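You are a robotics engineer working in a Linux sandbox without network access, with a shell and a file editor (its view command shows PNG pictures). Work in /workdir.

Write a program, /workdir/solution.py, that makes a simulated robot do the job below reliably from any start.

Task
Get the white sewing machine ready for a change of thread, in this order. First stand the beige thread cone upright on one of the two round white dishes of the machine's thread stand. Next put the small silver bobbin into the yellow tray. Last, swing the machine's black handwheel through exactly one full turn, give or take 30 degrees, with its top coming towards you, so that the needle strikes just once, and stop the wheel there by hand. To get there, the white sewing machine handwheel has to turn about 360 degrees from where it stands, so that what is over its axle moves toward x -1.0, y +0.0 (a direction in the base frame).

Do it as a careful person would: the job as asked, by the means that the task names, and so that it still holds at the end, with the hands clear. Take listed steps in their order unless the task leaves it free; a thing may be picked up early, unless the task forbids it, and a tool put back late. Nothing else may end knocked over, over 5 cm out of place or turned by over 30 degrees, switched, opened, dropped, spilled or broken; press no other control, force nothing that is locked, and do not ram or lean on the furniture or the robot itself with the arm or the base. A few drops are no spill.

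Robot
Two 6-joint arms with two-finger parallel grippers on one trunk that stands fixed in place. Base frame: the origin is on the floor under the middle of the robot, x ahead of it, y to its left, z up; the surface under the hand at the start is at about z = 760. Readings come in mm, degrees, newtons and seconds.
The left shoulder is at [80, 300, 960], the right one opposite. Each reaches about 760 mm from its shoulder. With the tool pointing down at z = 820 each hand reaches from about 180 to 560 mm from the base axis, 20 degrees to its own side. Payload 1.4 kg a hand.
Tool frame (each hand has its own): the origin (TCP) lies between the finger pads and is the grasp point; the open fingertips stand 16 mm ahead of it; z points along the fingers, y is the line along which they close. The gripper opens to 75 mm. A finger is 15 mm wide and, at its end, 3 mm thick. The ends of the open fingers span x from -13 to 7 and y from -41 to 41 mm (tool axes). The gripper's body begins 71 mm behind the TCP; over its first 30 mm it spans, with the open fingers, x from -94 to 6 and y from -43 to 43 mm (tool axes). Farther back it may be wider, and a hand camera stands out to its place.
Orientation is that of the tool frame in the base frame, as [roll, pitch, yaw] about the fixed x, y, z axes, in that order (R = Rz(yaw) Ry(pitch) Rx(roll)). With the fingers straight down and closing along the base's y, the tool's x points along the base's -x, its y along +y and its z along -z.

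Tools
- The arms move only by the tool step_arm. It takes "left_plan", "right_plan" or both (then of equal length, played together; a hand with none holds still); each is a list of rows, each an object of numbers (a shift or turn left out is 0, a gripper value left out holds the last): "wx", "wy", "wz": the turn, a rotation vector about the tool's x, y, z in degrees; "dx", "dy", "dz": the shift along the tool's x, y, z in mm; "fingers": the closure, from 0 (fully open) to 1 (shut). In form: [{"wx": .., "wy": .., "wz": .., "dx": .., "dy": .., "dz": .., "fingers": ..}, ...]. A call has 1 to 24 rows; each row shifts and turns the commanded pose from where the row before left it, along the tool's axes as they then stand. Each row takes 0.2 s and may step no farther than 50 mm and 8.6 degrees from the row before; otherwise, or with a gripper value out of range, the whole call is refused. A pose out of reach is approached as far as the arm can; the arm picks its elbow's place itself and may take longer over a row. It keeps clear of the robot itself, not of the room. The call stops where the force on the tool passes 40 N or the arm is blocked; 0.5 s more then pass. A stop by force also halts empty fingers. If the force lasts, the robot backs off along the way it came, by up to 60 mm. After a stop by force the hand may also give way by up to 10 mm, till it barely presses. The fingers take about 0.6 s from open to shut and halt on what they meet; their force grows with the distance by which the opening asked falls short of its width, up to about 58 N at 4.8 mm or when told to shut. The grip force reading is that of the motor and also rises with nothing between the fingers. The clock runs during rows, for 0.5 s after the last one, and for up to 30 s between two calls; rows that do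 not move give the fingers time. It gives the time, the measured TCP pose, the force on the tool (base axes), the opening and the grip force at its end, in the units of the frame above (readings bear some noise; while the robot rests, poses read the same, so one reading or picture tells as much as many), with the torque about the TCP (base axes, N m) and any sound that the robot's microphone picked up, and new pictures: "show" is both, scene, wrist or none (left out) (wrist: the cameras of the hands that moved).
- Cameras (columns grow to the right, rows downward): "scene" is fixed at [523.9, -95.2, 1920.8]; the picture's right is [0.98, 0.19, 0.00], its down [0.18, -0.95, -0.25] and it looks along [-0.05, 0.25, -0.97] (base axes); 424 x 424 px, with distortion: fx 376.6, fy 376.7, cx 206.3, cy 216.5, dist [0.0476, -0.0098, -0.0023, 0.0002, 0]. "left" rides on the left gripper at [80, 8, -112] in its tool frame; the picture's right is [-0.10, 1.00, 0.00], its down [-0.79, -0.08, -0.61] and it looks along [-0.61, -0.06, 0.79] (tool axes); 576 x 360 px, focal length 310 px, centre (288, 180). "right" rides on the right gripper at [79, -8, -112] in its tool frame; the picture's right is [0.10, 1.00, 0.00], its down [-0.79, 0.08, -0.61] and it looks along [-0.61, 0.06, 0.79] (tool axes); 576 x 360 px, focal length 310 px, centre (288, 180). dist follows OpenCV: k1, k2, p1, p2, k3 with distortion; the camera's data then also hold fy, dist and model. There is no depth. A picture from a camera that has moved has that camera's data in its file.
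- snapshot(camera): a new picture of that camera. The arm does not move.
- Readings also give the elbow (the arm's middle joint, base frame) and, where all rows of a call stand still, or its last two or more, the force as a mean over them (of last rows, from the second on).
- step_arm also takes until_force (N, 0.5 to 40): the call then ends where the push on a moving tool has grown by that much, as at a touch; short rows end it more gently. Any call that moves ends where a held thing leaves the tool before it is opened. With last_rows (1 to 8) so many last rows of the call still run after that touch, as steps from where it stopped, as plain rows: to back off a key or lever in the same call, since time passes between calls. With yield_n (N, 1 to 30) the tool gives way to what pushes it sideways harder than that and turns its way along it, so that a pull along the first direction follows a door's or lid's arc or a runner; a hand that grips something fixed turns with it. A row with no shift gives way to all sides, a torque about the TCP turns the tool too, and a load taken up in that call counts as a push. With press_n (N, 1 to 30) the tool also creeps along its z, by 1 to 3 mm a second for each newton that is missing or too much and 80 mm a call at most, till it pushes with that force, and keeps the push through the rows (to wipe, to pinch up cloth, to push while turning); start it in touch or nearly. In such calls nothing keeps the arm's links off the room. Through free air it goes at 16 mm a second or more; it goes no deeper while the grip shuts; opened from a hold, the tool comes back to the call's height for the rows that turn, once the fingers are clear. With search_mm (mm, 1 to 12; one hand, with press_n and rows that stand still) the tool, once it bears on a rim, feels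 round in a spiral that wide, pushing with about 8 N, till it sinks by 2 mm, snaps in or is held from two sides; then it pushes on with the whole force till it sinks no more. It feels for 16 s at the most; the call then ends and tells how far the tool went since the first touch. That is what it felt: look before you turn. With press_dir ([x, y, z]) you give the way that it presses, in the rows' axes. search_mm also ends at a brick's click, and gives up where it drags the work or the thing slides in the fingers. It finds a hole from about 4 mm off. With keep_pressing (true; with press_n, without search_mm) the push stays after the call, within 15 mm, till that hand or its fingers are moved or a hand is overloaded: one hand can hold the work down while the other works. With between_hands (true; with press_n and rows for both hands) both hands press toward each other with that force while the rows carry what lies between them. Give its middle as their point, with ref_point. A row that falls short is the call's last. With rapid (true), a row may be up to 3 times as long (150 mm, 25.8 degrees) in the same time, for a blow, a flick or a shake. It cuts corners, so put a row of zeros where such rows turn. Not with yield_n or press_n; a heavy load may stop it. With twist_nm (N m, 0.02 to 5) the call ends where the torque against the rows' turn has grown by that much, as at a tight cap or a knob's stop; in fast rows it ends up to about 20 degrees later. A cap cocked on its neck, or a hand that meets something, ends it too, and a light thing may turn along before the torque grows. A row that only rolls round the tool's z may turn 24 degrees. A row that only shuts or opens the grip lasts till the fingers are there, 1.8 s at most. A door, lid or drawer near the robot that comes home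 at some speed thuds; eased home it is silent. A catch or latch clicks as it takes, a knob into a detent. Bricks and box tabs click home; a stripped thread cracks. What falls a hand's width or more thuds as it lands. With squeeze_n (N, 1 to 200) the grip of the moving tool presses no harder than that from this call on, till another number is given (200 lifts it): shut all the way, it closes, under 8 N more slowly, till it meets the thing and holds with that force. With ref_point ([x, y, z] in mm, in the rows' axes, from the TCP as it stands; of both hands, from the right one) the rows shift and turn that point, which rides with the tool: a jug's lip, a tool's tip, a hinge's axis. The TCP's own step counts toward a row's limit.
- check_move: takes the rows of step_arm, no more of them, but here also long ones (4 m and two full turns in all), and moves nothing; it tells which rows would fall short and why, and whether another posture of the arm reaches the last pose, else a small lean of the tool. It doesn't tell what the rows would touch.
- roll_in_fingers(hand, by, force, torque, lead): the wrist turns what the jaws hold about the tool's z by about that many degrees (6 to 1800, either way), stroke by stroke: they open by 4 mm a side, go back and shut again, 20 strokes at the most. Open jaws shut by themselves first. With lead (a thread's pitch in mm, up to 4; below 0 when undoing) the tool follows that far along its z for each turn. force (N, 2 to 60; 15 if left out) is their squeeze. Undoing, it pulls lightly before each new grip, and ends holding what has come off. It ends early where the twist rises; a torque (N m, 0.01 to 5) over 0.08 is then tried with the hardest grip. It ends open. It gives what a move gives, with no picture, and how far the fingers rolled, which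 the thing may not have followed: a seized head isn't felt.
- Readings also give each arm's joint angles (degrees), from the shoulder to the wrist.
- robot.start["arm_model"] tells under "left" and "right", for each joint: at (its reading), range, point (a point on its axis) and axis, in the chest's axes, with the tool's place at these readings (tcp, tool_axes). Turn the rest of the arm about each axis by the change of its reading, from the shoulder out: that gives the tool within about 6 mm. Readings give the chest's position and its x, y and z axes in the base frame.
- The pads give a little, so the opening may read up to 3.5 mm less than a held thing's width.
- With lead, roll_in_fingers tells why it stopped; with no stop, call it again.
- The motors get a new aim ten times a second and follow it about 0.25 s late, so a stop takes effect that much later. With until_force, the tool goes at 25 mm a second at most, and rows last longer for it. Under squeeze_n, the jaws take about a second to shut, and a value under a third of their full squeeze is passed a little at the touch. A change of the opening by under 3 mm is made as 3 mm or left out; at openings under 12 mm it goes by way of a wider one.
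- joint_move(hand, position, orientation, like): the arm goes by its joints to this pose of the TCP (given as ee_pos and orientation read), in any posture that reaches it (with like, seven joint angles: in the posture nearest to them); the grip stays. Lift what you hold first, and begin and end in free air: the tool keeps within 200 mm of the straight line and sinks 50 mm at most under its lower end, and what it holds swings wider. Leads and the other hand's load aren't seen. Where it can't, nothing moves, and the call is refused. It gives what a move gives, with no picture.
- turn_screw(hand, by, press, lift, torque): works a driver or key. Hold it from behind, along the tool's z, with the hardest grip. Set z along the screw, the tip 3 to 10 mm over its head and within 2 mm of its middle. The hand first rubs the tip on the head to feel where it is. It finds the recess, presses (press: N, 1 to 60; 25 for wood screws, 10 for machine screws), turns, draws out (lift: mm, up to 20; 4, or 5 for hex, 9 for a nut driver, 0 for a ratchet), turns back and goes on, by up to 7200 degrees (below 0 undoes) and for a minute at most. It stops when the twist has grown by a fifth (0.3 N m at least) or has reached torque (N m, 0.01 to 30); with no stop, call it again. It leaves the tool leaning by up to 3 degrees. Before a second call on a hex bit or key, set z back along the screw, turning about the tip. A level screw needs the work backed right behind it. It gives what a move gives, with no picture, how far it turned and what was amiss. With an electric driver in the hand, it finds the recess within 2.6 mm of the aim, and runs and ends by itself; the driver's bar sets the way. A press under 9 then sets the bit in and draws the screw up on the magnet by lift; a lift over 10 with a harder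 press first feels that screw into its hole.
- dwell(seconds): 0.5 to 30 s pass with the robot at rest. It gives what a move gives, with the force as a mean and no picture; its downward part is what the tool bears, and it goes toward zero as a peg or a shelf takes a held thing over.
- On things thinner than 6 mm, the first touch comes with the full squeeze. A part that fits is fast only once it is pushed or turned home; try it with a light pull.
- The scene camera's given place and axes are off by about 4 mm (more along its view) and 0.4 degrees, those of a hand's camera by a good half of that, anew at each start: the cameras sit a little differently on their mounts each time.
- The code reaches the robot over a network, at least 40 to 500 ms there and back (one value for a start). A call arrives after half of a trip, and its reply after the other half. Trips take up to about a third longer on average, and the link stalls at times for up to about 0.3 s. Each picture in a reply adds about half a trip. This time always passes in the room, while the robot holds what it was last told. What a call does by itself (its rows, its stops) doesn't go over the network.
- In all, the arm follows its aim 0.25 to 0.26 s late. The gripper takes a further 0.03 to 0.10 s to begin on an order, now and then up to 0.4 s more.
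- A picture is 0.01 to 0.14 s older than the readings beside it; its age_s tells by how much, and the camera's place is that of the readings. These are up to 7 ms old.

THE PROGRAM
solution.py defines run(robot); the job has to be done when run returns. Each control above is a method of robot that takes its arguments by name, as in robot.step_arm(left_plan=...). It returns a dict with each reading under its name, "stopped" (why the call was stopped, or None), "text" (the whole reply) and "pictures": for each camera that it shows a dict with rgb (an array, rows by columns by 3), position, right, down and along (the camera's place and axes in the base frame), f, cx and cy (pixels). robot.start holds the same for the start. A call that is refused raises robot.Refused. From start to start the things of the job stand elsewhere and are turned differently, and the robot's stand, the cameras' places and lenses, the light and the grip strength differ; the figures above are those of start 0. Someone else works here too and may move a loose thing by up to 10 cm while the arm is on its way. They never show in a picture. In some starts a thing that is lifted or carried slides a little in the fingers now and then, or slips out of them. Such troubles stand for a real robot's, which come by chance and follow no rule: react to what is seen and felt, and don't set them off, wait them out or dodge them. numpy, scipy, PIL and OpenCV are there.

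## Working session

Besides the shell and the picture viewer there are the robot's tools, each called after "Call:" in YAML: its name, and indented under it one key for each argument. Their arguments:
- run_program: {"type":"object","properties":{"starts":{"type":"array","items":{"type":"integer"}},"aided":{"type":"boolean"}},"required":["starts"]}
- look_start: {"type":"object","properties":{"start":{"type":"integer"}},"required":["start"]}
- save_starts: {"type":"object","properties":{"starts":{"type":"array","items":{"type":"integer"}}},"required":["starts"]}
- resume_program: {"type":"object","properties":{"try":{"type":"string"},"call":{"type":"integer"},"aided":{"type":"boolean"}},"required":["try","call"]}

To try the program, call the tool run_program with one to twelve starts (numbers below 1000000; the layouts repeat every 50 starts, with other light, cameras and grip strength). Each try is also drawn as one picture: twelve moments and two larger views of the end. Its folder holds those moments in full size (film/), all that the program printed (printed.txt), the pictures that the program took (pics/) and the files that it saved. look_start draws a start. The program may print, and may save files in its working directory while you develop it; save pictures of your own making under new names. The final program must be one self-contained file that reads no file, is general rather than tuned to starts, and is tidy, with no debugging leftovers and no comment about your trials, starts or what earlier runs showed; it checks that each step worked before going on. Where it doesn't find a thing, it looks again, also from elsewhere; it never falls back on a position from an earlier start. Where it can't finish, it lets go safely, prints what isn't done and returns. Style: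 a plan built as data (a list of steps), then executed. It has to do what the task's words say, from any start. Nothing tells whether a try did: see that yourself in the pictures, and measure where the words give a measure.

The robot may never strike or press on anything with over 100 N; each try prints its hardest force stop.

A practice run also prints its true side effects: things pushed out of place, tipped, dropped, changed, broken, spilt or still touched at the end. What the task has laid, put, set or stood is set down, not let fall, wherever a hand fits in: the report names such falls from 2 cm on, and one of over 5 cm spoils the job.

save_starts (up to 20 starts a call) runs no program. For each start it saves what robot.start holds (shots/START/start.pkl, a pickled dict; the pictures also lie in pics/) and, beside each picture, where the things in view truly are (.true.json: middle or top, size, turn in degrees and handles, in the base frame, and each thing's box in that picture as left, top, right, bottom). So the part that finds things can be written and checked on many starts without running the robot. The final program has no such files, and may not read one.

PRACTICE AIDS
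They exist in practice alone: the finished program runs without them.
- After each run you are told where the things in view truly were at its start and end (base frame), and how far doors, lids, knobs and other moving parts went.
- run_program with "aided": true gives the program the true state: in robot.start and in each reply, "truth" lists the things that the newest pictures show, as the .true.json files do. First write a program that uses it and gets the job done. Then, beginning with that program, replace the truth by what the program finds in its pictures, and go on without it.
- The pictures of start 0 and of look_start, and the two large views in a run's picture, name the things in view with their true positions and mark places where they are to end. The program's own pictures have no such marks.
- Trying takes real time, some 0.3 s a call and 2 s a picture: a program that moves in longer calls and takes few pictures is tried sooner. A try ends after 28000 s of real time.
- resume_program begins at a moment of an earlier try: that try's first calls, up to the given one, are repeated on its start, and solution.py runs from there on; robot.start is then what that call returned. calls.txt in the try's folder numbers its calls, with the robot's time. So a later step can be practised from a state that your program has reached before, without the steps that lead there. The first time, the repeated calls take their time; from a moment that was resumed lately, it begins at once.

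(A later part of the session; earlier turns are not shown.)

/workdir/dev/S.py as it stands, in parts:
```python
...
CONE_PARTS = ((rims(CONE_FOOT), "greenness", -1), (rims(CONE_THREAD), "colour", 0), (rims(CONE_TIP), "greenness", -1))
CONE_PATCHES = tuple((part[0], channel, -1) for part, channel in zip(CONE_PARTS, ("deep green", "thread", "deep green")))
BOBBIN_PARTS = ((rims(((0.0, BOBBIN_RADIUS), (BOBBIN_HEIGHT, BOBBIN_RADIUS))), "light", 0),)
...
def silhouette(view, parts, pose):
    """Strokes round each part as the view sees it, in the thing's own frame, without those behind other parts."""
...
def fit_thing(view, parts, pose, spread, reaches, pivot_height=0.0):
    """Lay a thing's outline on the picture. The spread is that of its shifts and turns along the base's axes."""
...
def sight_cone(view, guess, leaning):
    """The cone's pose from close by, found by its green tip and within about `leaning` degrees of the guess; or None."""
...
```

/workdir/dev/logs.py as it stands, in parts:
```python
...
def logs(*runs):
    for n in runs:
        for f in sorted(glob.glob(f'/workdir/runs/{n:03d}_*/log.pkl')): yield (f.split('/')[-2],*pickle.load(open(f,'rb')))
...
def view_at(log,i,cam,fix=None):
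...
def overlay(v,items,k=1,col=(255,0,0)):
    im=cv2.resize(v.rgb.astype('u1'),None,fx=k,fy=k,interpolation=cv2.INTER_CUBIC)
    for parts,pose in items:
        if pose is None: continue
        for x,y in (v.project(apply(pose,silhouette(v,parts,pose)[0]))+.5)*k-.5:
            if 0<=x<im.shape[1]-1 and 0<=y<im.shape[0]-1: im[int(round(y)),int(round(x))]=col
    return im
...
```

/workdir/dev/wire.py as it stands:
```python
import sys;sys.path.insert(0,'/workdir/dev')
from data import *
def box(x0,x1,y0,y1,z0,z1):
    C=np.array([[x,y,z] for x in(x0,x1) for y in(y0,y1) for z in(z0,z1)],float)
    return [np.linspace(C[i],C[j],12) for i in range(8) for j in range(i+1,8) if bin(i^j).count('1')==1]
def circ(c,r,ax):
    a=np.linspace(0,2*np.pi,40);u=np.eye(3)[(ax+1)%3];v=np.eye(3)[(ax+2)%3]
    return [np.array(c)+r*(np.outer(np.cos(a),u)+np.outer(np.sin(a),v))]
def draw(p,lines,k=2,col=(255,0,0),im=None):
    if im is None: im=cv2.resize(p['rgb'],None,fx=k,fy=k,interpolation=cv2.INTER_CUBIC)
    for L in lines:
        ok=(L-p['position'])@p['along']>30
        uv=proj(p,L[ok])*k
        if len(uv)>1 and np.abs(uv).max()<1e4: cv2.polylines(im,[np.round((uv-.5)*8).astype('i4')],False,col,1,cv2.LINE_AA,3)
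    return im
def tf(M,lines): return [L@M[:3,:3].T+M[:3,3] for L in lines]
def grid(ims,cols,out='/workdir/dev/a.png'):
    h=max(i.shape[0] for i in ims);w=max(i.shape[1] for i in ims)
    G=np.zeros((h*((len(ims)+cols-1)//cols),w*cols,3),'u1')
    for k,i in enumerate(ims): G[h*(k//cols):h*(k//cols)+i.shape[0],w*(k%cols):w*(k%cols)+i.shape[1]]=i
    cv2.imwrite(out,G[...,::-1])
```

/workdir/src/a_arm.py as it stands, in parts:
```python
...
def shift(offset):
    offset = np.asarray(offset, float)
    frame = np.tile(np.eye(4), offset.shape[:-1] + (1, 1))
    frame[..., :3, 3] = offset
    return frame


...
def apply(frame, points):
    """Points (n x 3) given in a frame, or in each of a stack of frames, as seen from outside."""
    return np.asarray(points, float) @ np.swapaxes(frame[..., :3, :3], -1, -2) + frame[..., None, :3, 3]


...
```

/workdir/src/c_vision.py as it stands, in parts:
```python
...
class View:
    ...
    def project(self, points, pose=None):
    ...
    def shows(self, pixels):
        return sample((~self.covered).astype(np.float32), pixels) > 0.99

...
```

View /workdir/dev/a.png

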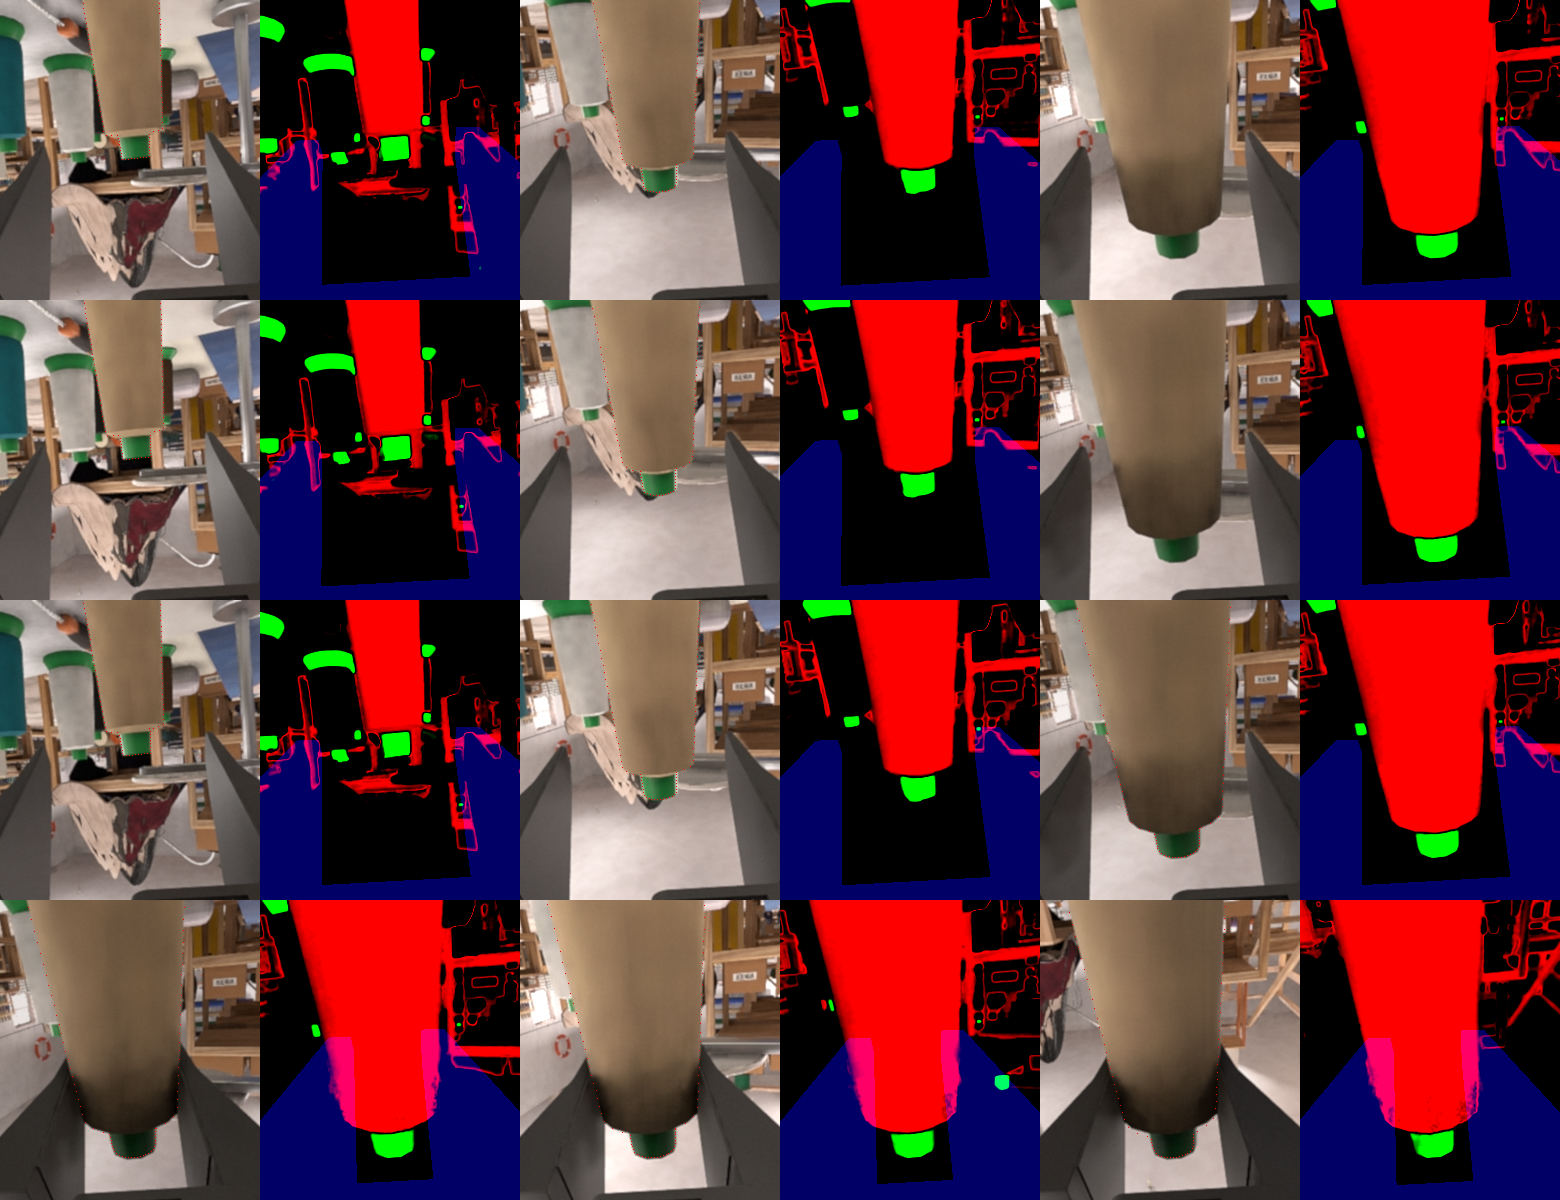

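```bash
cd /workdir/dev; cat > t_dbg.py <<'E'
from logs import *
name,log,notes=next(logs(14))
print(log[15][2].keys())
i,tag,kw=[n for n in notes if n[0]==15][0]
v,r=view_at(log,i,'left');sight_cone(v,kw['cone'],2)
p,sh=fit_thing(v,CONE_PATCHES,kw['cone'],(12,12,12,2,2,2),(12,8,5),120.);print(p[:3,3],sh)
ims=[overlay(v,[(CONE_PARTS,p)],2)[:600,300:860]]
p,sh=fit_thing(v,CONE_PARTS,p,(4,4,4,1,1,1),(3,2,2),120.);print(p[:3,3],sh)
st,en,ow=silhouette(v,CONE_PARTS,p);px=v.project(apply(p,st));print(np.bincount(ow),np.bincount(ow[v.shows(px)]))
for name,log,notes in logs(14):
  for i,tag,kw in notes:
    if tag in('bobbin seen','bobbin lifted'):
        v,r=view_at(log,i,kw['hand'],kw['fixes'][kw['hand']]);im=overlay(v,[(BOBBIN_PARTS,shift(kw['seen']))] if kw.get('seen') is not None else [],2);ims.append(im[:400,340:860])
grid(ims[1:10],3)
E
python t_dbg.py
```

```text
dict_keys(['stopped', 'text', 'taken', 'truth', 'pictures'])
[624.5 102.9 774.5] 0.8641975308641975
[620.3 104.7 771.5] 0.9873417721518988
[90 86 28] [ 0 52 28]
```

View /workdir/dev/a.png

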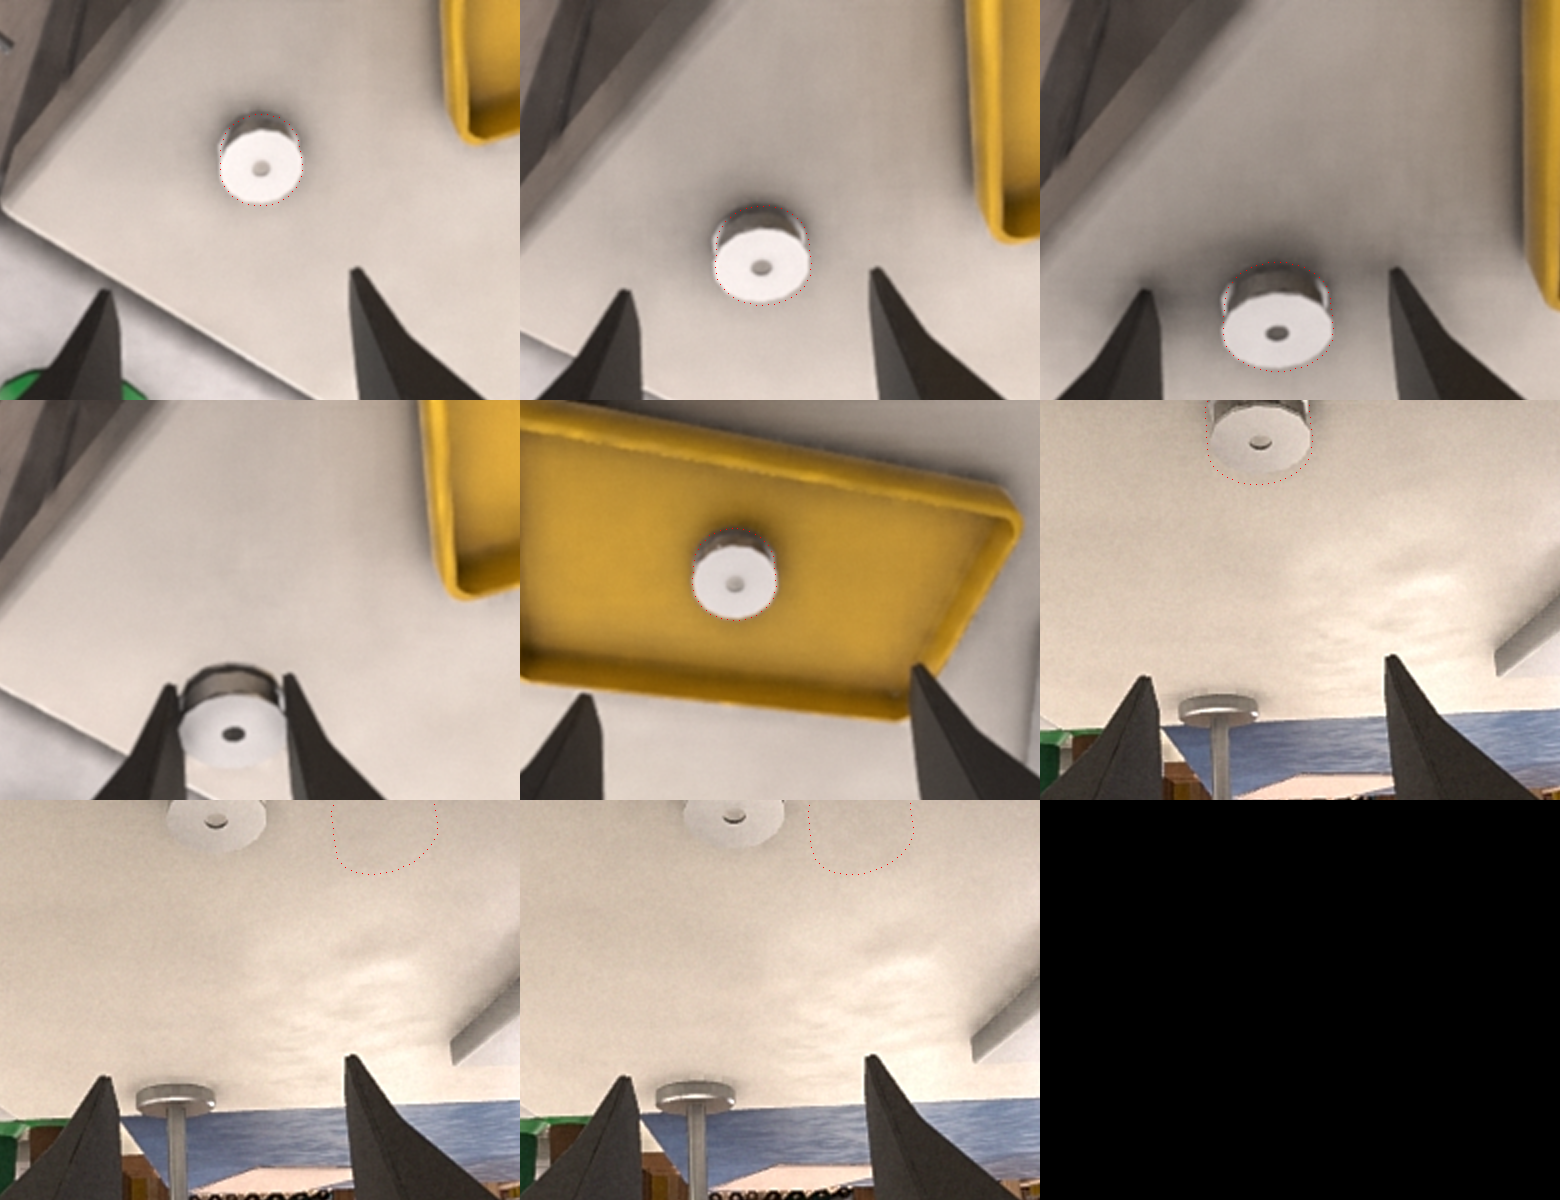

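```bash
cd /workdir; ls . src dev runs | head -100; wc -l src/*.py; cat src/a_arm.py src/b_shapes.py
```

```text
.:
dev
pics
runs
shots
solution.py
src
start0

dev:
S.py
__pycache__
a.png
b.png
build.py
cache.pkl
data.py
harness.py
kin.py
lib0.py
logs.py
m0.png
m12.png
m24.png
m36.png
m48.png
mont.py
t_cache.py
t_cone.py
t_cone2.py
t_dbg.py
t_fing.py
t_machine.py
t_r2.py
t_reach.py
t_tab.py
t_things.py
t_tips.py
t_wheel0.py
tab.py
wire.py
x1.py

runs:
004_start49
005_start10
006_start10
007_start10
008_start10
009_start10
010_start10
011_start10
012_start10
013_start0
014_start0
014_start8

src:
a_arm.py
b_shapes.py
c_vision.py
d_find.py
e_room.py
f_motion.py
g_job.py
h_cone.py
i_bobbin.py
j_wheel.py
k_run.py
  194 src/a_arm.py
   57 src/b_shapes.py
  224 src/c_vision.py
  229 src/d_find.py
  109 src/e_room.py
  160 src/f_motion.py
   65 src/g_job.py
  127 src/h_cone.py
  100 src/i_bobbin.py
   82 src/j_wheel.py
   43 src/k_run.py
 1390 total
"""Ready the sewing machine for a change of thread: cone on a dish, bobbin in the tray, one turn of the wheel."""
from collections import namedtuple
from functools import cached_property

import cv2
import numpy as np
from scipy import ndimage, spatial, special
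from scipy.spatial.transform import Rotation

HANDS = ("left", "right")
UP = np.array([0.0, 0.0, 1.0])


class Trouble(Exception):
    """A step did not go as planned."""


# ---------------------------------------------------------------- frames (4 x 4 matrices; mm and degrees)

def turn(axis, degrees):
    """Rotation about coordinate axis 0, 1 or 2; an array of angles gives a stack of frames."""
    angle = np.radians(degrees)
    i, j = (axis + 1) % 3, (axis + 2) % 3
    frame = np.tile(np.eye(4), np.shape(angle) + (1, 1))
    frame[..., i, i] = frame[..., j, j] = np.cos(angle)
    frame[..., j, i] = np.sin(angle)
    frame[..., i, j] = -np.sin(angle)
    return frame


def shift(offset):
    offset = np.asarray(offset, float)
    frame = np.tile(np.eye(4), offset.shape[:-1] + (1, 1))
    frame[..., :3, 3] = offset
    return frame


def twist(rotvec):
    rotvec = np.asarray(rotvec, float)
    frame = np.tile(np.eye(4), rotvec.shape[:-1] + (1, 1))
    frame[..., :3, :3] = Rotation.from_rotvec(np.radians(rotvec)).as_matrix()
    return frame


def rotvec_of(frame):
    return Rotation.from_matrix(frame[..., :3, :3]).as_rotvec(degrees=True)


def apply(frame, points):
    """Points (n x 3) given in a frame, or in each of a stack of frames, as seen from outside."""
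    return np.asarray(points, float) @ np.swapaxes(frame[..., :3, :3], -1, -2) + frame[..., None, :3, 3]


def wrap(degrees):
    return (degrees + 180.0) % 360.0 - 180.0


def heading(vector):
    return np.degrees(np.arctan2(vector[..., 1], vector[..., 0]))


def length(vectors):
    return np.linalg.norm(vectors, axis=-1)


def combinations(*ranges):
    """Every combination of the given values, as one array for each range."""
    return [axis.ravel() for axis in np.meshgrid(*ranges, indexing="ij")]


def blend(start, end, shares):
    """Poses on the straight way between two poses."""
    shares = np.asarray(shares, float)[:, None]
    poses = start @ twist(shares * rotvec_of(inverse(start) @ end))
    poses[:, :3, 3] = start[:3, 3] + shares * (end[:3, 3] - start[:3, 3])
    return poses


inverse = np.linalg.inv


# ---------------------------------------------------------------- the arms

ARM_BASE = {"left": (60.0, 300.0, 960.0), "right": (60.0, -300.0, 960.0)}
JOINT_SIGNS = {"left": np.array([-1, 1, 1, 1, -1, -1]), "right": np.ones(6)}
JOINT_ZEROS = np.array([0, 0, 90, 0, 90, 0])
JOINT_LIMITS = np.array([[-148, -88, 2, -88, 2, -118], [173, 118, 175, 88, 178, 118]])
JOINT_STIFFNESS = np.array([80.0, 80.0, 80.0, 10.0, 10.0, 10.0])  # N m per radian
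SHOULDER, UPPER_ARM, FOREARM, WRIST, FLANGE = 20.0, 264.0, (245.0, 0.0, 60.0), 74.0, (166.3, 0.0, -44.0)
FINGERTIP = 16.0
WIDEST = 75.0


def aim(azimuth, dip, roll=0.0):
    """Tool orientation whose fingers point along the azimuth and dip below the horizontal."""
    return turn(2, azimuth) @ turn(1, dip) @ turn(0, roll) @ turn(1, 90.0)


def backed(pose, back, up, nod=0.0):
    """The tool's pose drawn back on the level, raised, and dipped farther."""
    ahead = pose[..., :3, 2] * (1, 1, 0)
    return shift(up * UP - back * ahead / np.maximum(length(ahead)[..., None], 1e-6)) @ pose @ turn(1, nod)


def link_frames(hand, joints):
    """Frames of the upper arm, forearm, wrist, hand mount and tool."""
    angles = JOINT_SIGNS[hand] * (np.asarray(joints, float) - JOINT_ZEROS)
    upper = shift(ARM_BASE[hand]) @ turn(2, angles[..., 0]) @ shift([SHOULDER, 0, 0]) @ turn(1, angles[..., 1])
    fore = upper @ shift([0, 0, UPPER_ARM]) @ turn(1, angles[..., 2])
    wrist = fore @ shift(FOREARM) @ turn(1, angles[..., 3])
    mount = wrist @ shift([WRIST, 0, 0]) @ turn(2, -angles[..., 4])
    tool = mount @ turn(0, angles[..., 5]) @ shift(FLANGE) @ turn(1, 90.0)
    return upper, fore, wrist, mount, tool


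def tool_pose(hand, joints):
    return link_frames(hand, joints)[-1]


def solve_joints(hand, poses):
    """Joint angles for tool poses; not-a-number where the arm is too short."""
    flange = poses @ turn(1, -90.0)
    centre = (flange @ shift(-np.array(FLANGE)))[..., :3, 3] - ARM_BASE[hand]
    swing = heading(centre)
    local = turn(2, -swing) @ flange
    dip = np.degrees(np.arctan2(-local[..., 2, 0], local[..., 0, 0]))
    yaw = -np.degrees(np.arcsin(np.clip(local[..., 1, 0], -1, 1)))
    rest = turn(2, yaw) @ turn(1, -dip) @ local
    roll = np.degrees(np.arctan2(rest[..., 2, 1], rest[..., 1, 1]))
    out = length(centre[..., :2]) - SHOULDER - WRIST * np.cos(np.radians(dip))
    up = centre[..., 2] + WRIST * np.sin(np.radians(dip))
    span = np.hypot(out, up)
    cosine = (UPPER_ARM ** 2 + span ** 2 - length(FOREARM) ** 2) / (2 * UPPER_ARM * span)
    lean = np.pi / 2 - np.arctan2(up, out) - np.arccos(np.where(np.abs(cosine) < 1, cosine, np.nan))
    slope = np.arctan2(up - UPPER_ARM * np.cos(lean), out - UPPER_ARM * np.sin(lean))
    fore = np.degrees(np.arctan2(FOREARM[2], FOREARM[0]) - slope)
    angles = np.stack([swing, np.degrees(lean), fore - np.degrees(lean), dip - fore, yaw, roll], axis=-1)
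    return JOINT_SIGNS[hand] * angles + JOINT_ZEROS


def joint_room(joints):
    """Degrees to the nearest joint limit or to a stretched elbow; negative where out of reach."""
    room = np.minimum(joints - JOINT_LIMITS[0], JOINT_LIMITS[1] - joints)
    room[..., 2] -= 18.0
    return np.nan_to_num(room.min(axis=-1), nan=-99.0)


def spring(hand, joints, force):
    """How far past their angles the springy joints must be told to go, for the fingertips to push with `force`."""
    probes = joints[..., None, :] + np.vstack([np.zeros(6), 0.01 * np.eye(6)])
    tips = apply(tool_pose(hand, probes), [(0, 0, FINGERTIP)])[..., 0, :]
    levers = (tips[..., 1:, :] - tips[..., :1, :]) / 1000.0 / np.radians(0.01)
    return np.degrees((levers @ force[..., None])[..., 0] / JOINT_STIFFNESS)


def chain(start, end, count):
    """Balls (x, y, z, radius) in a row."""
    return np.linspace(start, end, count)


def finger_balls(opening):
    balls = []
    for side in (-1, 1):
        pad = side * opening / 2
        balls += [chain((-3, pad + side * 2, 9, 7), (-8, pad + side * 7, -22, 12), 4),
                  chain((-8, pad + side * 11, -40, 15), (-8, pad + side * 16, -60, 18), 2),
                  chain((-24, pad + side * 8, -36, 14), (-56, pad + side * 12, -64, 18), 3)]
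    return np.vstack(balls)


HAND_BALLS = np.vstack([[(x, y, -88, 22) for x in (-14, -44, -74) for y in (-28, 0, 28)],
                        [(-44, 0, -120, 36)], chain((5, 0, -135, 12), (55, 0, -128, 12), 4), [(88, -9, -118, 23), (88, 9, -118, 23)]])
LINK_BALLS = (np.vstack([chain((0, 0, 0, 44), (0, 0, 200, 44), 6), [(0, 0, UPPER_ARM, 62)]]),
              np.vstack([[(35, 0, 45, 62)], chain((80, 0, 60, 40), (245, 0, 60, 40), 6)]),
              np.array([(35, 0, 25, 38), (74, 0, 45, 38), (74, 0, 65, 38)]),
              np.array([(-12, 0, 0, 40), (18, 0, 0, 38)]))
SHOULDER_BALLS = 4
BALLS_BEFORE_FINGERS = len(np.vstack(LINK_BALLS + (HAND_BALLS,)))


def gripper_shapes(opening):
    """The fingers and the gripper's body as convex shapes in the tool's frame."""
    finger = np.array([(2, 0, 16), (-6, 0, 16), (2, 3, 16), (-6, 3, 16), (6, 0, -50), (-60, 0, -55), (6, 22, -55),
                       (-30, 32, -62), (6, 26, -66), (6, 0, -66)]) + (0, opening / 2, 0)
    body = np.column_stack(combinations((-94, 8), (-52, 52), (-101, -68)))
    return finger, finger * (1, -1, 1), body


def arm_balls(hand, joints, opening, load=None):
    """Centres and radii of balls that cover an arm; `load` holds more balls in the tool's frame."""
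    tool = [HAND_BALLS, finger_balls(opening)] + ([] if load is None else [load])
    groups = LINK_BALLS + (np.vstack(tool),)
    centres = [apply(frame, balls[:, :3]) for frame, balls in zip(link_frames(hand, joints), groups)]
    return np.concatenate(centres, axis=-2), np.concatenate([balls[:, 3] for balls in groups])


# ---------------------------------------------------------------- sizes of the things
# The machine's frame lies on the floor under the wheel: x leads away from the operator, y along the axle.

TABLE_TOP = 780.0
TABLE = (-262.0, 298.0, -311.0, 889.0)
BED, BED_TOP = (-130.0, 130.0, -5.0, 515.0), 798.0
WHEEL_FACE, WHEEL_RADIUS = np.array([0.0, -13.0, 1005.0]), 55.0
WHEEL_PROFILE = ((0.0, 52.0), (3.0, 55.0), (18.0, 55.0), (27.0, 50.0))  # (depth behind the face, radius)
POLE = (230.0, -171.0)
DISHES, DISH_RADIUS = np.array([(230.0, -86.0, 966.0), (230.0, -256.0, 966.0)]), 55.0
MACHINE_BOXES = np.array([(*BED, TABLE_TOP, BED_TOP),
                          (-62, 62, 20, 160, 798, 1075),       # pillar
                          (-95, -60, 40, 155, 838, 958),       # stitch dial and reverse lever
                          (-55, 80, 160, 400, 945, 1065),      # arm
                          (-85, -50, 200, 260, 990, 1035),     # thread tension
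                          (-10, 10, 190, 220, 1060, 1125),     # spool pin
                          (-70, 80, 390, 500, 798, 1070),      # head
                          (-10, 20, 440, 470, 1060, 1125)])    # presser screw
WHEEL_BOXES = np.array([(-55, 55, -13, 20, 975, 1035), (-44, 44, -13, 20, 961, 1049), (-30, 30, -13, 20, 950, 1060)])
STAND_POSTS = np.array([(*POLE, 10, TABLE_TOP, 1450), (*POLE, 32, TABLE_TOP, 792), (*POLE, 34, 945, 962)])
DISH_POSTS = np.array([(x, y, DISH_RADIUS, z - 14, z) for x, y, z in DISHES])
CLUTTER = (-270.0, 700.0, -1100.0, -345.0, 0.0, 950.0)  # kept out of: the crowded bench past the table's end
TRUNK_BOXES = np.array([(-100, 160, -450, 450, 800, 860), (-100, -20, -40, 40, 860, 1900)])

# The cone from its foot up, as (height, radius) of the rims of its green foot, its thread and its green tip.
CONE_FOOT = ((0.0, 37.0), (4.0, 37.0), (16.0, 29.5))
CONE_THREAD = ((16.0, 29.5), (127.0, 22.0))
CONE_TIP = ((127.0, 11.7), (147.0, 10.5))
CONE_BALLS = np.vstack([[(26 * np.cos(a), 26 * np.sin(a), 10, 12) for a in np.radians(np.arange(0, 360, 45))],
                        chain((0, 0, 31, 30), (0, 0, 112, 24), 6), [(0, 0, 137, 14)]])
BOBBIN_RADIUS, BOBBIN_HEIGHT = 13.0, 11.0
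TRAY_SIZE, TRAY_FLOOR = (150.0, 90.0, 18.0), 3.0


def ring(centre, radius, count, axis=2):
    angles = np.linspace(0, 2 * np.pi, count, endpoint=False)
    across = np.eye(3)[[(axis + 1) % 3, (axis + 2) % 3]]
    return np.asarray(centre, float) + radius * np.column_stack([np.cos(angles), np.sin(angles)]) @ across


def rims(profile, count=20):
    return np.vstack([ring((0, 0, height), radius, count) for height, radius in profile])


def corners(box):
    return np.column_stack(combinations(box[0:2], box[2:4], box[4:6])).astype(float)


def post_rims(post):
    x, y, radius, bottom, top = post
    return rims(((bottom, radius), (top, radius))) + (x, y, 0)


def placed(pose, balls):
    return np.column_stack([apply(pose, balls[:, :3]), balls[:, 3]])
```

```bash
cd /workdir; cat src/c_vision.py
```

```text
# ---------------------------------------------------------------- pictures

class View:
    """A picture with its camera. Pixel coordinates are array indices, column first."""

    def __init__(self, picture):
        self.rgb = np.asarray(picture["rgb"], np.float32)
        self.height, self.width = self.rgb.shape[:2]
        self.pose = shift(picture["position"])
        axes = np.column_stack([picture["right"], picture["down"], picture["along"]])
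        self.pose[:3, :3] = Rotation.from_matrix(axes).as_matrix()
        self.focal = np.array([picture["f"], picture.get("fy", picture["f"])])
        self.centre = np.array([picture["cx"], picture["cy"]]) - 0.5
        self.lens = np.array(picture.get("dist", np.zeros(5)), float)
        self.covered = np.zeros((self.height, self.width), bool)

    @cached_property
    def colours(self):
        """The picture without its colour cast, with the room's whites near 1."""
        pixels = blur(self.rgb, 0.6).reshape(-1, 3) + 8.0
        light = pixels.min(axis=1)
        whites = pixels[(light > np.percentile(light, 75)) & (light < np.percentile(light, 97) + 1)]
        return (pixels / np.median(whites, axis=0)).reshape(self.rgb.shape).astype(np.float32)

    @cached_property
    def channels(self):
        red, green, blue = np.moveaxis(self.colours, -1, 0)
        warm, sunny = np.log(red / green), np.log(green / blue)
        return {"colour": self.colours,
                "hue": np.dstack([warm, sunny]),
                "light": self.colours.mean(axis=-1),
                "greenness": green - (red + blue) / 2,
                "yellowness": (red + green) / 2 - blue,
                "green": ramp(-warm, 0.1, 0.4) * ramp(sunny, 0.05, 0.25) * ramp(green, 0.15, 0.3),
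                "deep green": ramp(-warm, 0.1, 0.3) * ramp(sunny, 0.0, 0.15) * ramp(green, 0.07, 0.12),
                "yellow": ramp(sunny, 0.45, 0.7) * ramp(warm, 0.0, 0.1) * ramp(red, 0.25, 0.4),
                "beige": (ramp(warm, 0.03, 0.09) * ramp(-warm, -0.36, -0.26) * ramp(sunny, 0.07, 0.15)
                          * ramp(-sunny, -0.6, -0.42) * ramp(green, 0.18, 0.3))}

    @property
    def eye(self):
        return self.pose[:3, 3]

    def project(self, points, pose=None):
        pose = self.pose if pose is None else pose
        local = (points - pose[:3, 3]) @ pose[:3, :3]
        x, y = np.moveaxis(local[..., :2] / np.maximum(local[..., 2:], 1.0), -1, 0)
        k1, k2, p1, p2, k3 = self.lens
        r = np.minimum(x * x + y * y, 1.0)
        gain = 1 + r * (k1 + r * (k2 + r * k3))
        x, y = np.clip(x, -9, 9), np.clip(y, -9, 9)
        bent = x * gain + 2 * p1 * x * y + p2 * (r + 2 * x * x), y * gain + p1 * (r + 2 * y * y) + 2 * p2 * x * y
        return np.stack(bent, axis=-1) * self.focal + self.centre

    def rays(self, pixels):
        flat = ((np.asarray(pixels, float) - self.centre) / self.focal).reshape(-1, 1, 2)
        straight = cv2.undistortPoints(flat, np.eye(3), self.lens).reshape(-1, 2)
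        rays = np.column_stack([straight, np.ones(len(straight))]) @ self.pose[:3, :3].T
        return rays / length(rays)[:, None]

    def on_level(self, pixels, level):
        """Where the rays through the pixels meet a horizontal plane."""
        rays = self.rays(pixels)
        return self.eye + rays * ((level - self.eye[2]) / np.minimum(rays[:, 2:], -1e-3))

    def scale(self, points):
        """Pixels per millimetre."""
        return self.focal[0] / np.maximum((points - self.eye) @ self.pose[:3, 2], 1.0)

    def shows(self, pixels):
        return sample((~self.covered).astype(np.float32), pixels) > 0.99

    def shape_mask(self, shapes, grow=0):
        """The pixels covered by convex shapes, each given by its corner points."""
        mask = np.zeros((self.height, self.width), np.uint8)
        for points in shapes:
            cv2.fillConvexPoly(mask, cv2.convexHull(np.round(self.project(points) * 8).astype(np.int32)), 1, shift=3)
        return cv2.dilate(mask, np.ones((2 * grow + 1,) * 2, np.uint8)) > 0

    def ball_mask(self, centres, radii):
        mask = np.zeros((self.height, self.width), np.uint8)
        for pixel, size in zip(self.project(centres), radii * self.scale(centres)):
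            if size < self.width:
                cv2.circle(mask, tuple(int(v) for v in np.round(pixel)), int(np.ceil(size)), 1, -1)
        return mask > 0


def sample(image, pixels):
    """Values between pixels; zero outside of the picture."""
    where = np.moveaxis(pixels, -1, 0)[::-1]
    if image.ndim == 2:
        return ndimage.map_coordinates(image, where, order=1)
    return np.stack([ndimage.map_coordinates(image[..., c], where, order=1) for c in range(image.shape[2])], axis=-1)


def blur(image, sigma):
    return cv2.GaussianBlur(np.asarray(image, np.float32), (0, 0), sigma)


def ramp(values, low, high):
    return np.clip((values - low) / (high - low), 0.0, 1.0).astype(np.float32)


def peaks(scores, count, apart):
    """Flat indices of the highest local maxima."""
    found = np.flatnonzero(scores == ndimage.maximum_filter(scores, apart))
    return found[np.argsort(-scores.ravel()[found])[:count]]


def normals_of(start, end):
    along = end - start
    return along[..., ::-1] * (1, -1) / np.maximum(length(along)[..., None], 1e-9)


def nearest_edges(image, pixels, normals, reach, sign=0):
    """Offset along each normal to the clearest edge within reach, and its steepness.

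    With a sign, only edges count where the single channel rises (+1) or falls (-1) along the normal.
    """
    steps = np.arange(-reach - 1.0, reach + 1.01, 0.5)
    profiles = sample(image, pixels[:, None] + steps[:, None] * normals[:, None])
    slopes = profiles[:, 2:] - profiles[:, :-2]
    slopes = length(slopes) if image.ndim == 3 else np.maximum(sign * slopes, 0) if sign else np.abs(slopes)
    steps = steps[1:-1]
    best = 1 + np.argmax((slopes * np.exp(-0.5 * (steps / reach) ** 2))[:, 1:-1], axis=1)
    before, at, after = (slopes[np.arange(len(best)), best + k] for k in (-1, 0, 1))
    return steps[best] + np.clip(0.25 * (after - before) / np.maximum(2 * at - before - after, 1e-6), -0.5, 0.5), at


def fit_outline(outline, find_edges, spread, reaches):
    """Parameters, near zero within their spread, that lay an outline on the picture's edges.

    outline(parameters) gives pixels and normals; find_edges(pixels, normals, reach) gives offsets and weights.
    Also tells which share of the outline then lies on an edge.
    """
    spread = np.asarray(spread, float)
    scaled = np.zeros(len(spread))
    for reach in reaches:
        pixels, normals = outline(scaled * spread, renew=True)
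        offsets, weights = find_edges(pixels, normals, reach)
        slopes = np.column_stack([np.sum((outline((scaled + 0.01 * step) * spread)[0] - pixels) * normals, axis=1)
                                  for step in np.eye(len(spread))]) / 0.01
        change = np.zeros(len(spread))
        for tolerance in np.geomspace(reach, max(0.7, reach / 6), 6):
            trust = weights / (1 + ((offsets - slopes @ change) / tolerance) ** 2) ** 2
            change = np.linalg.solve(slopes.T @ (trust[:, None] * slopes) + np.eye(len(spread)),
                                     slopes.T @ (trust * offsets) - scaled)
        scaled += change
    on_edge = (weights > 0.3) & (np.abs(offsets - slopes @ change) < 1.2)
    return scaled * spread, on_edge.sum() / max((weights > 0).sum(), 1)


# ---------------------------------------------------------------- finding the machine

def machine_lines():
    """Short strokes along the edges of the table, the bed and the dishes: their starts and their ends."""
    strokes = []
    for (x0, x1, y0, y1), level in ((TABLE, TABLE_TOP), (BED, BED_TOP)):
        path = np.array([(x0, y1, level), (x0, y0, level), (x1, y0, level), (x1, y1, level)])
        for start, end in zip(path[:-1], path[1:]):
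            points = np.linspace(start, end, int(length(end - start) / 20))[1:-1]
            strokes.append((points, points + (end - start) / length(end - start)))
    for dish in DISHES:
        points = ring(dish, DISH_RADIUS - 0.5, 36)
        strokes.append((points, points + np.cross(UP, points - dish) / DISH_RADIUS))
    return np.vstack([s[0] for s in strokes]), np.vstack([s[1] for s in strokes])


def machine_shapes(machine):
    shapes = [corners(box) for box in np.vstack([MACHINE_BOXES[1:], WHEEL_BOXES])]
    shapes += [post_rims(post) for post in np.vstack([STAND_POSTS, DISH_POSTS])]
    return [apply(machine, points) for points in shapes]


def edge_support(view, tones, starts, ends, width, faint=0.06):
    """How clearly, from 0 to 1, the picture has an edge along each stroke and not across it."""
    pixels = view.project(starts)
    normals = normals_of(pixels, view.project(ends))
    across, along = (length(sample(tones, pixels + width * step) - sample(tones, pixels - width * step))
                     for step in (normals, normals[..., ::-1] * (1, -1)))
    support = np.maximum(across - along, 0)
    return np.where(view.shows(pixels), support / (support + along + faint), 0.15)


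def find_machine(view):
    """The machine's frame and the scene camera's corrected pose, or None."""
    tones = np.log(blur(view.rgb, 1.0) + 15.0)
    xs, ys = np.arange(0.0, 1000.0, 5.0), np.arange(-1000.0, 1000.0, 5.0)
    spots = np.column_stack(combinations(xs, ys, DISHES[0, 2:]))
    flat = sample(tones, view.project(spots)).reshape(len(xs), len(ys), 3)
    slope_x, slope_y = np.gradient(flat, axis=(0, 1))
    roundness = np.zeros(flat.shape[:2])
    for x, y, _ in ring((0, 0, 0), 1.0, 32):
        across, along = length(slope_x * x + slope_y * y), length(slope_x * y - slope_y * x)
        support = np.maximum(across - along, 0) / (across + 0.03)
        roundness += ndimage.shift(support, (-x * DISH_RADIUS / 5, -y * DISH_RADIUS / 5), order=1)
    found, dish, yaws = combinations(peaks(roundness, 12, 9), (0, 1), np.arange(-180.0, 180.0, 1.0))
    frames = shift(spots[found]) @ turn(2, yaws) @ shift(-DISHES[dish])
    frames = frames[inverse(frames)[:, 0, 3] < TABLE[0]]  # the robot stands on the operator's side
    starts, ends = machine_lines()
    scores = edge_support(view, tones, apply(frames, starts), apply(frames, ends), 1.5).mean(axis=1)
    machine = frames[np.argmax(scores)]

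    lowest = starts[:, 2] <= BED_TOP
    hidden = sample(view.shape_mask(machine_shapes(machine), 2).astype(np.float32), view.project(apply(machine, starts)))
    starts, ends = (points[~lowest | (hidden == 0)] for points in (starts, ends))
    tones = np.log(blur(view.rgb, 0.6) + 15.0)

    def moved(p):
        return machine @ shift([p[0], p[1], 0]) @ turn(2, p[2]), view.pose @ shift(p[3:6]) @ twist(p[6:9])

    def outline(p, renew=False):
        frame, camera = moved(p)
        pixels = view.project(apply(frame, starts), camera)
        return pixels, normals_of(pixels, view.project(apply(frame, ends), camera))

    def find_edges(pixels, normals, reach):
        offsets, steepness = nearest_edges(tones, pixels, normals, reach)
        return offsets, (view.shows(pixels + 3 * normals) & view.shows(pixels - 3 * normals)) * ramp(steepness, 0, 0.08)

    best, share = fit_outline(outline, find_edges, (40, 40, 4, 3, 3, 6, 0.3, 0.3, 0.3), (6, 5, 4, 3, 2, 2))
    return moved(best) if share > 0.65 else None
```

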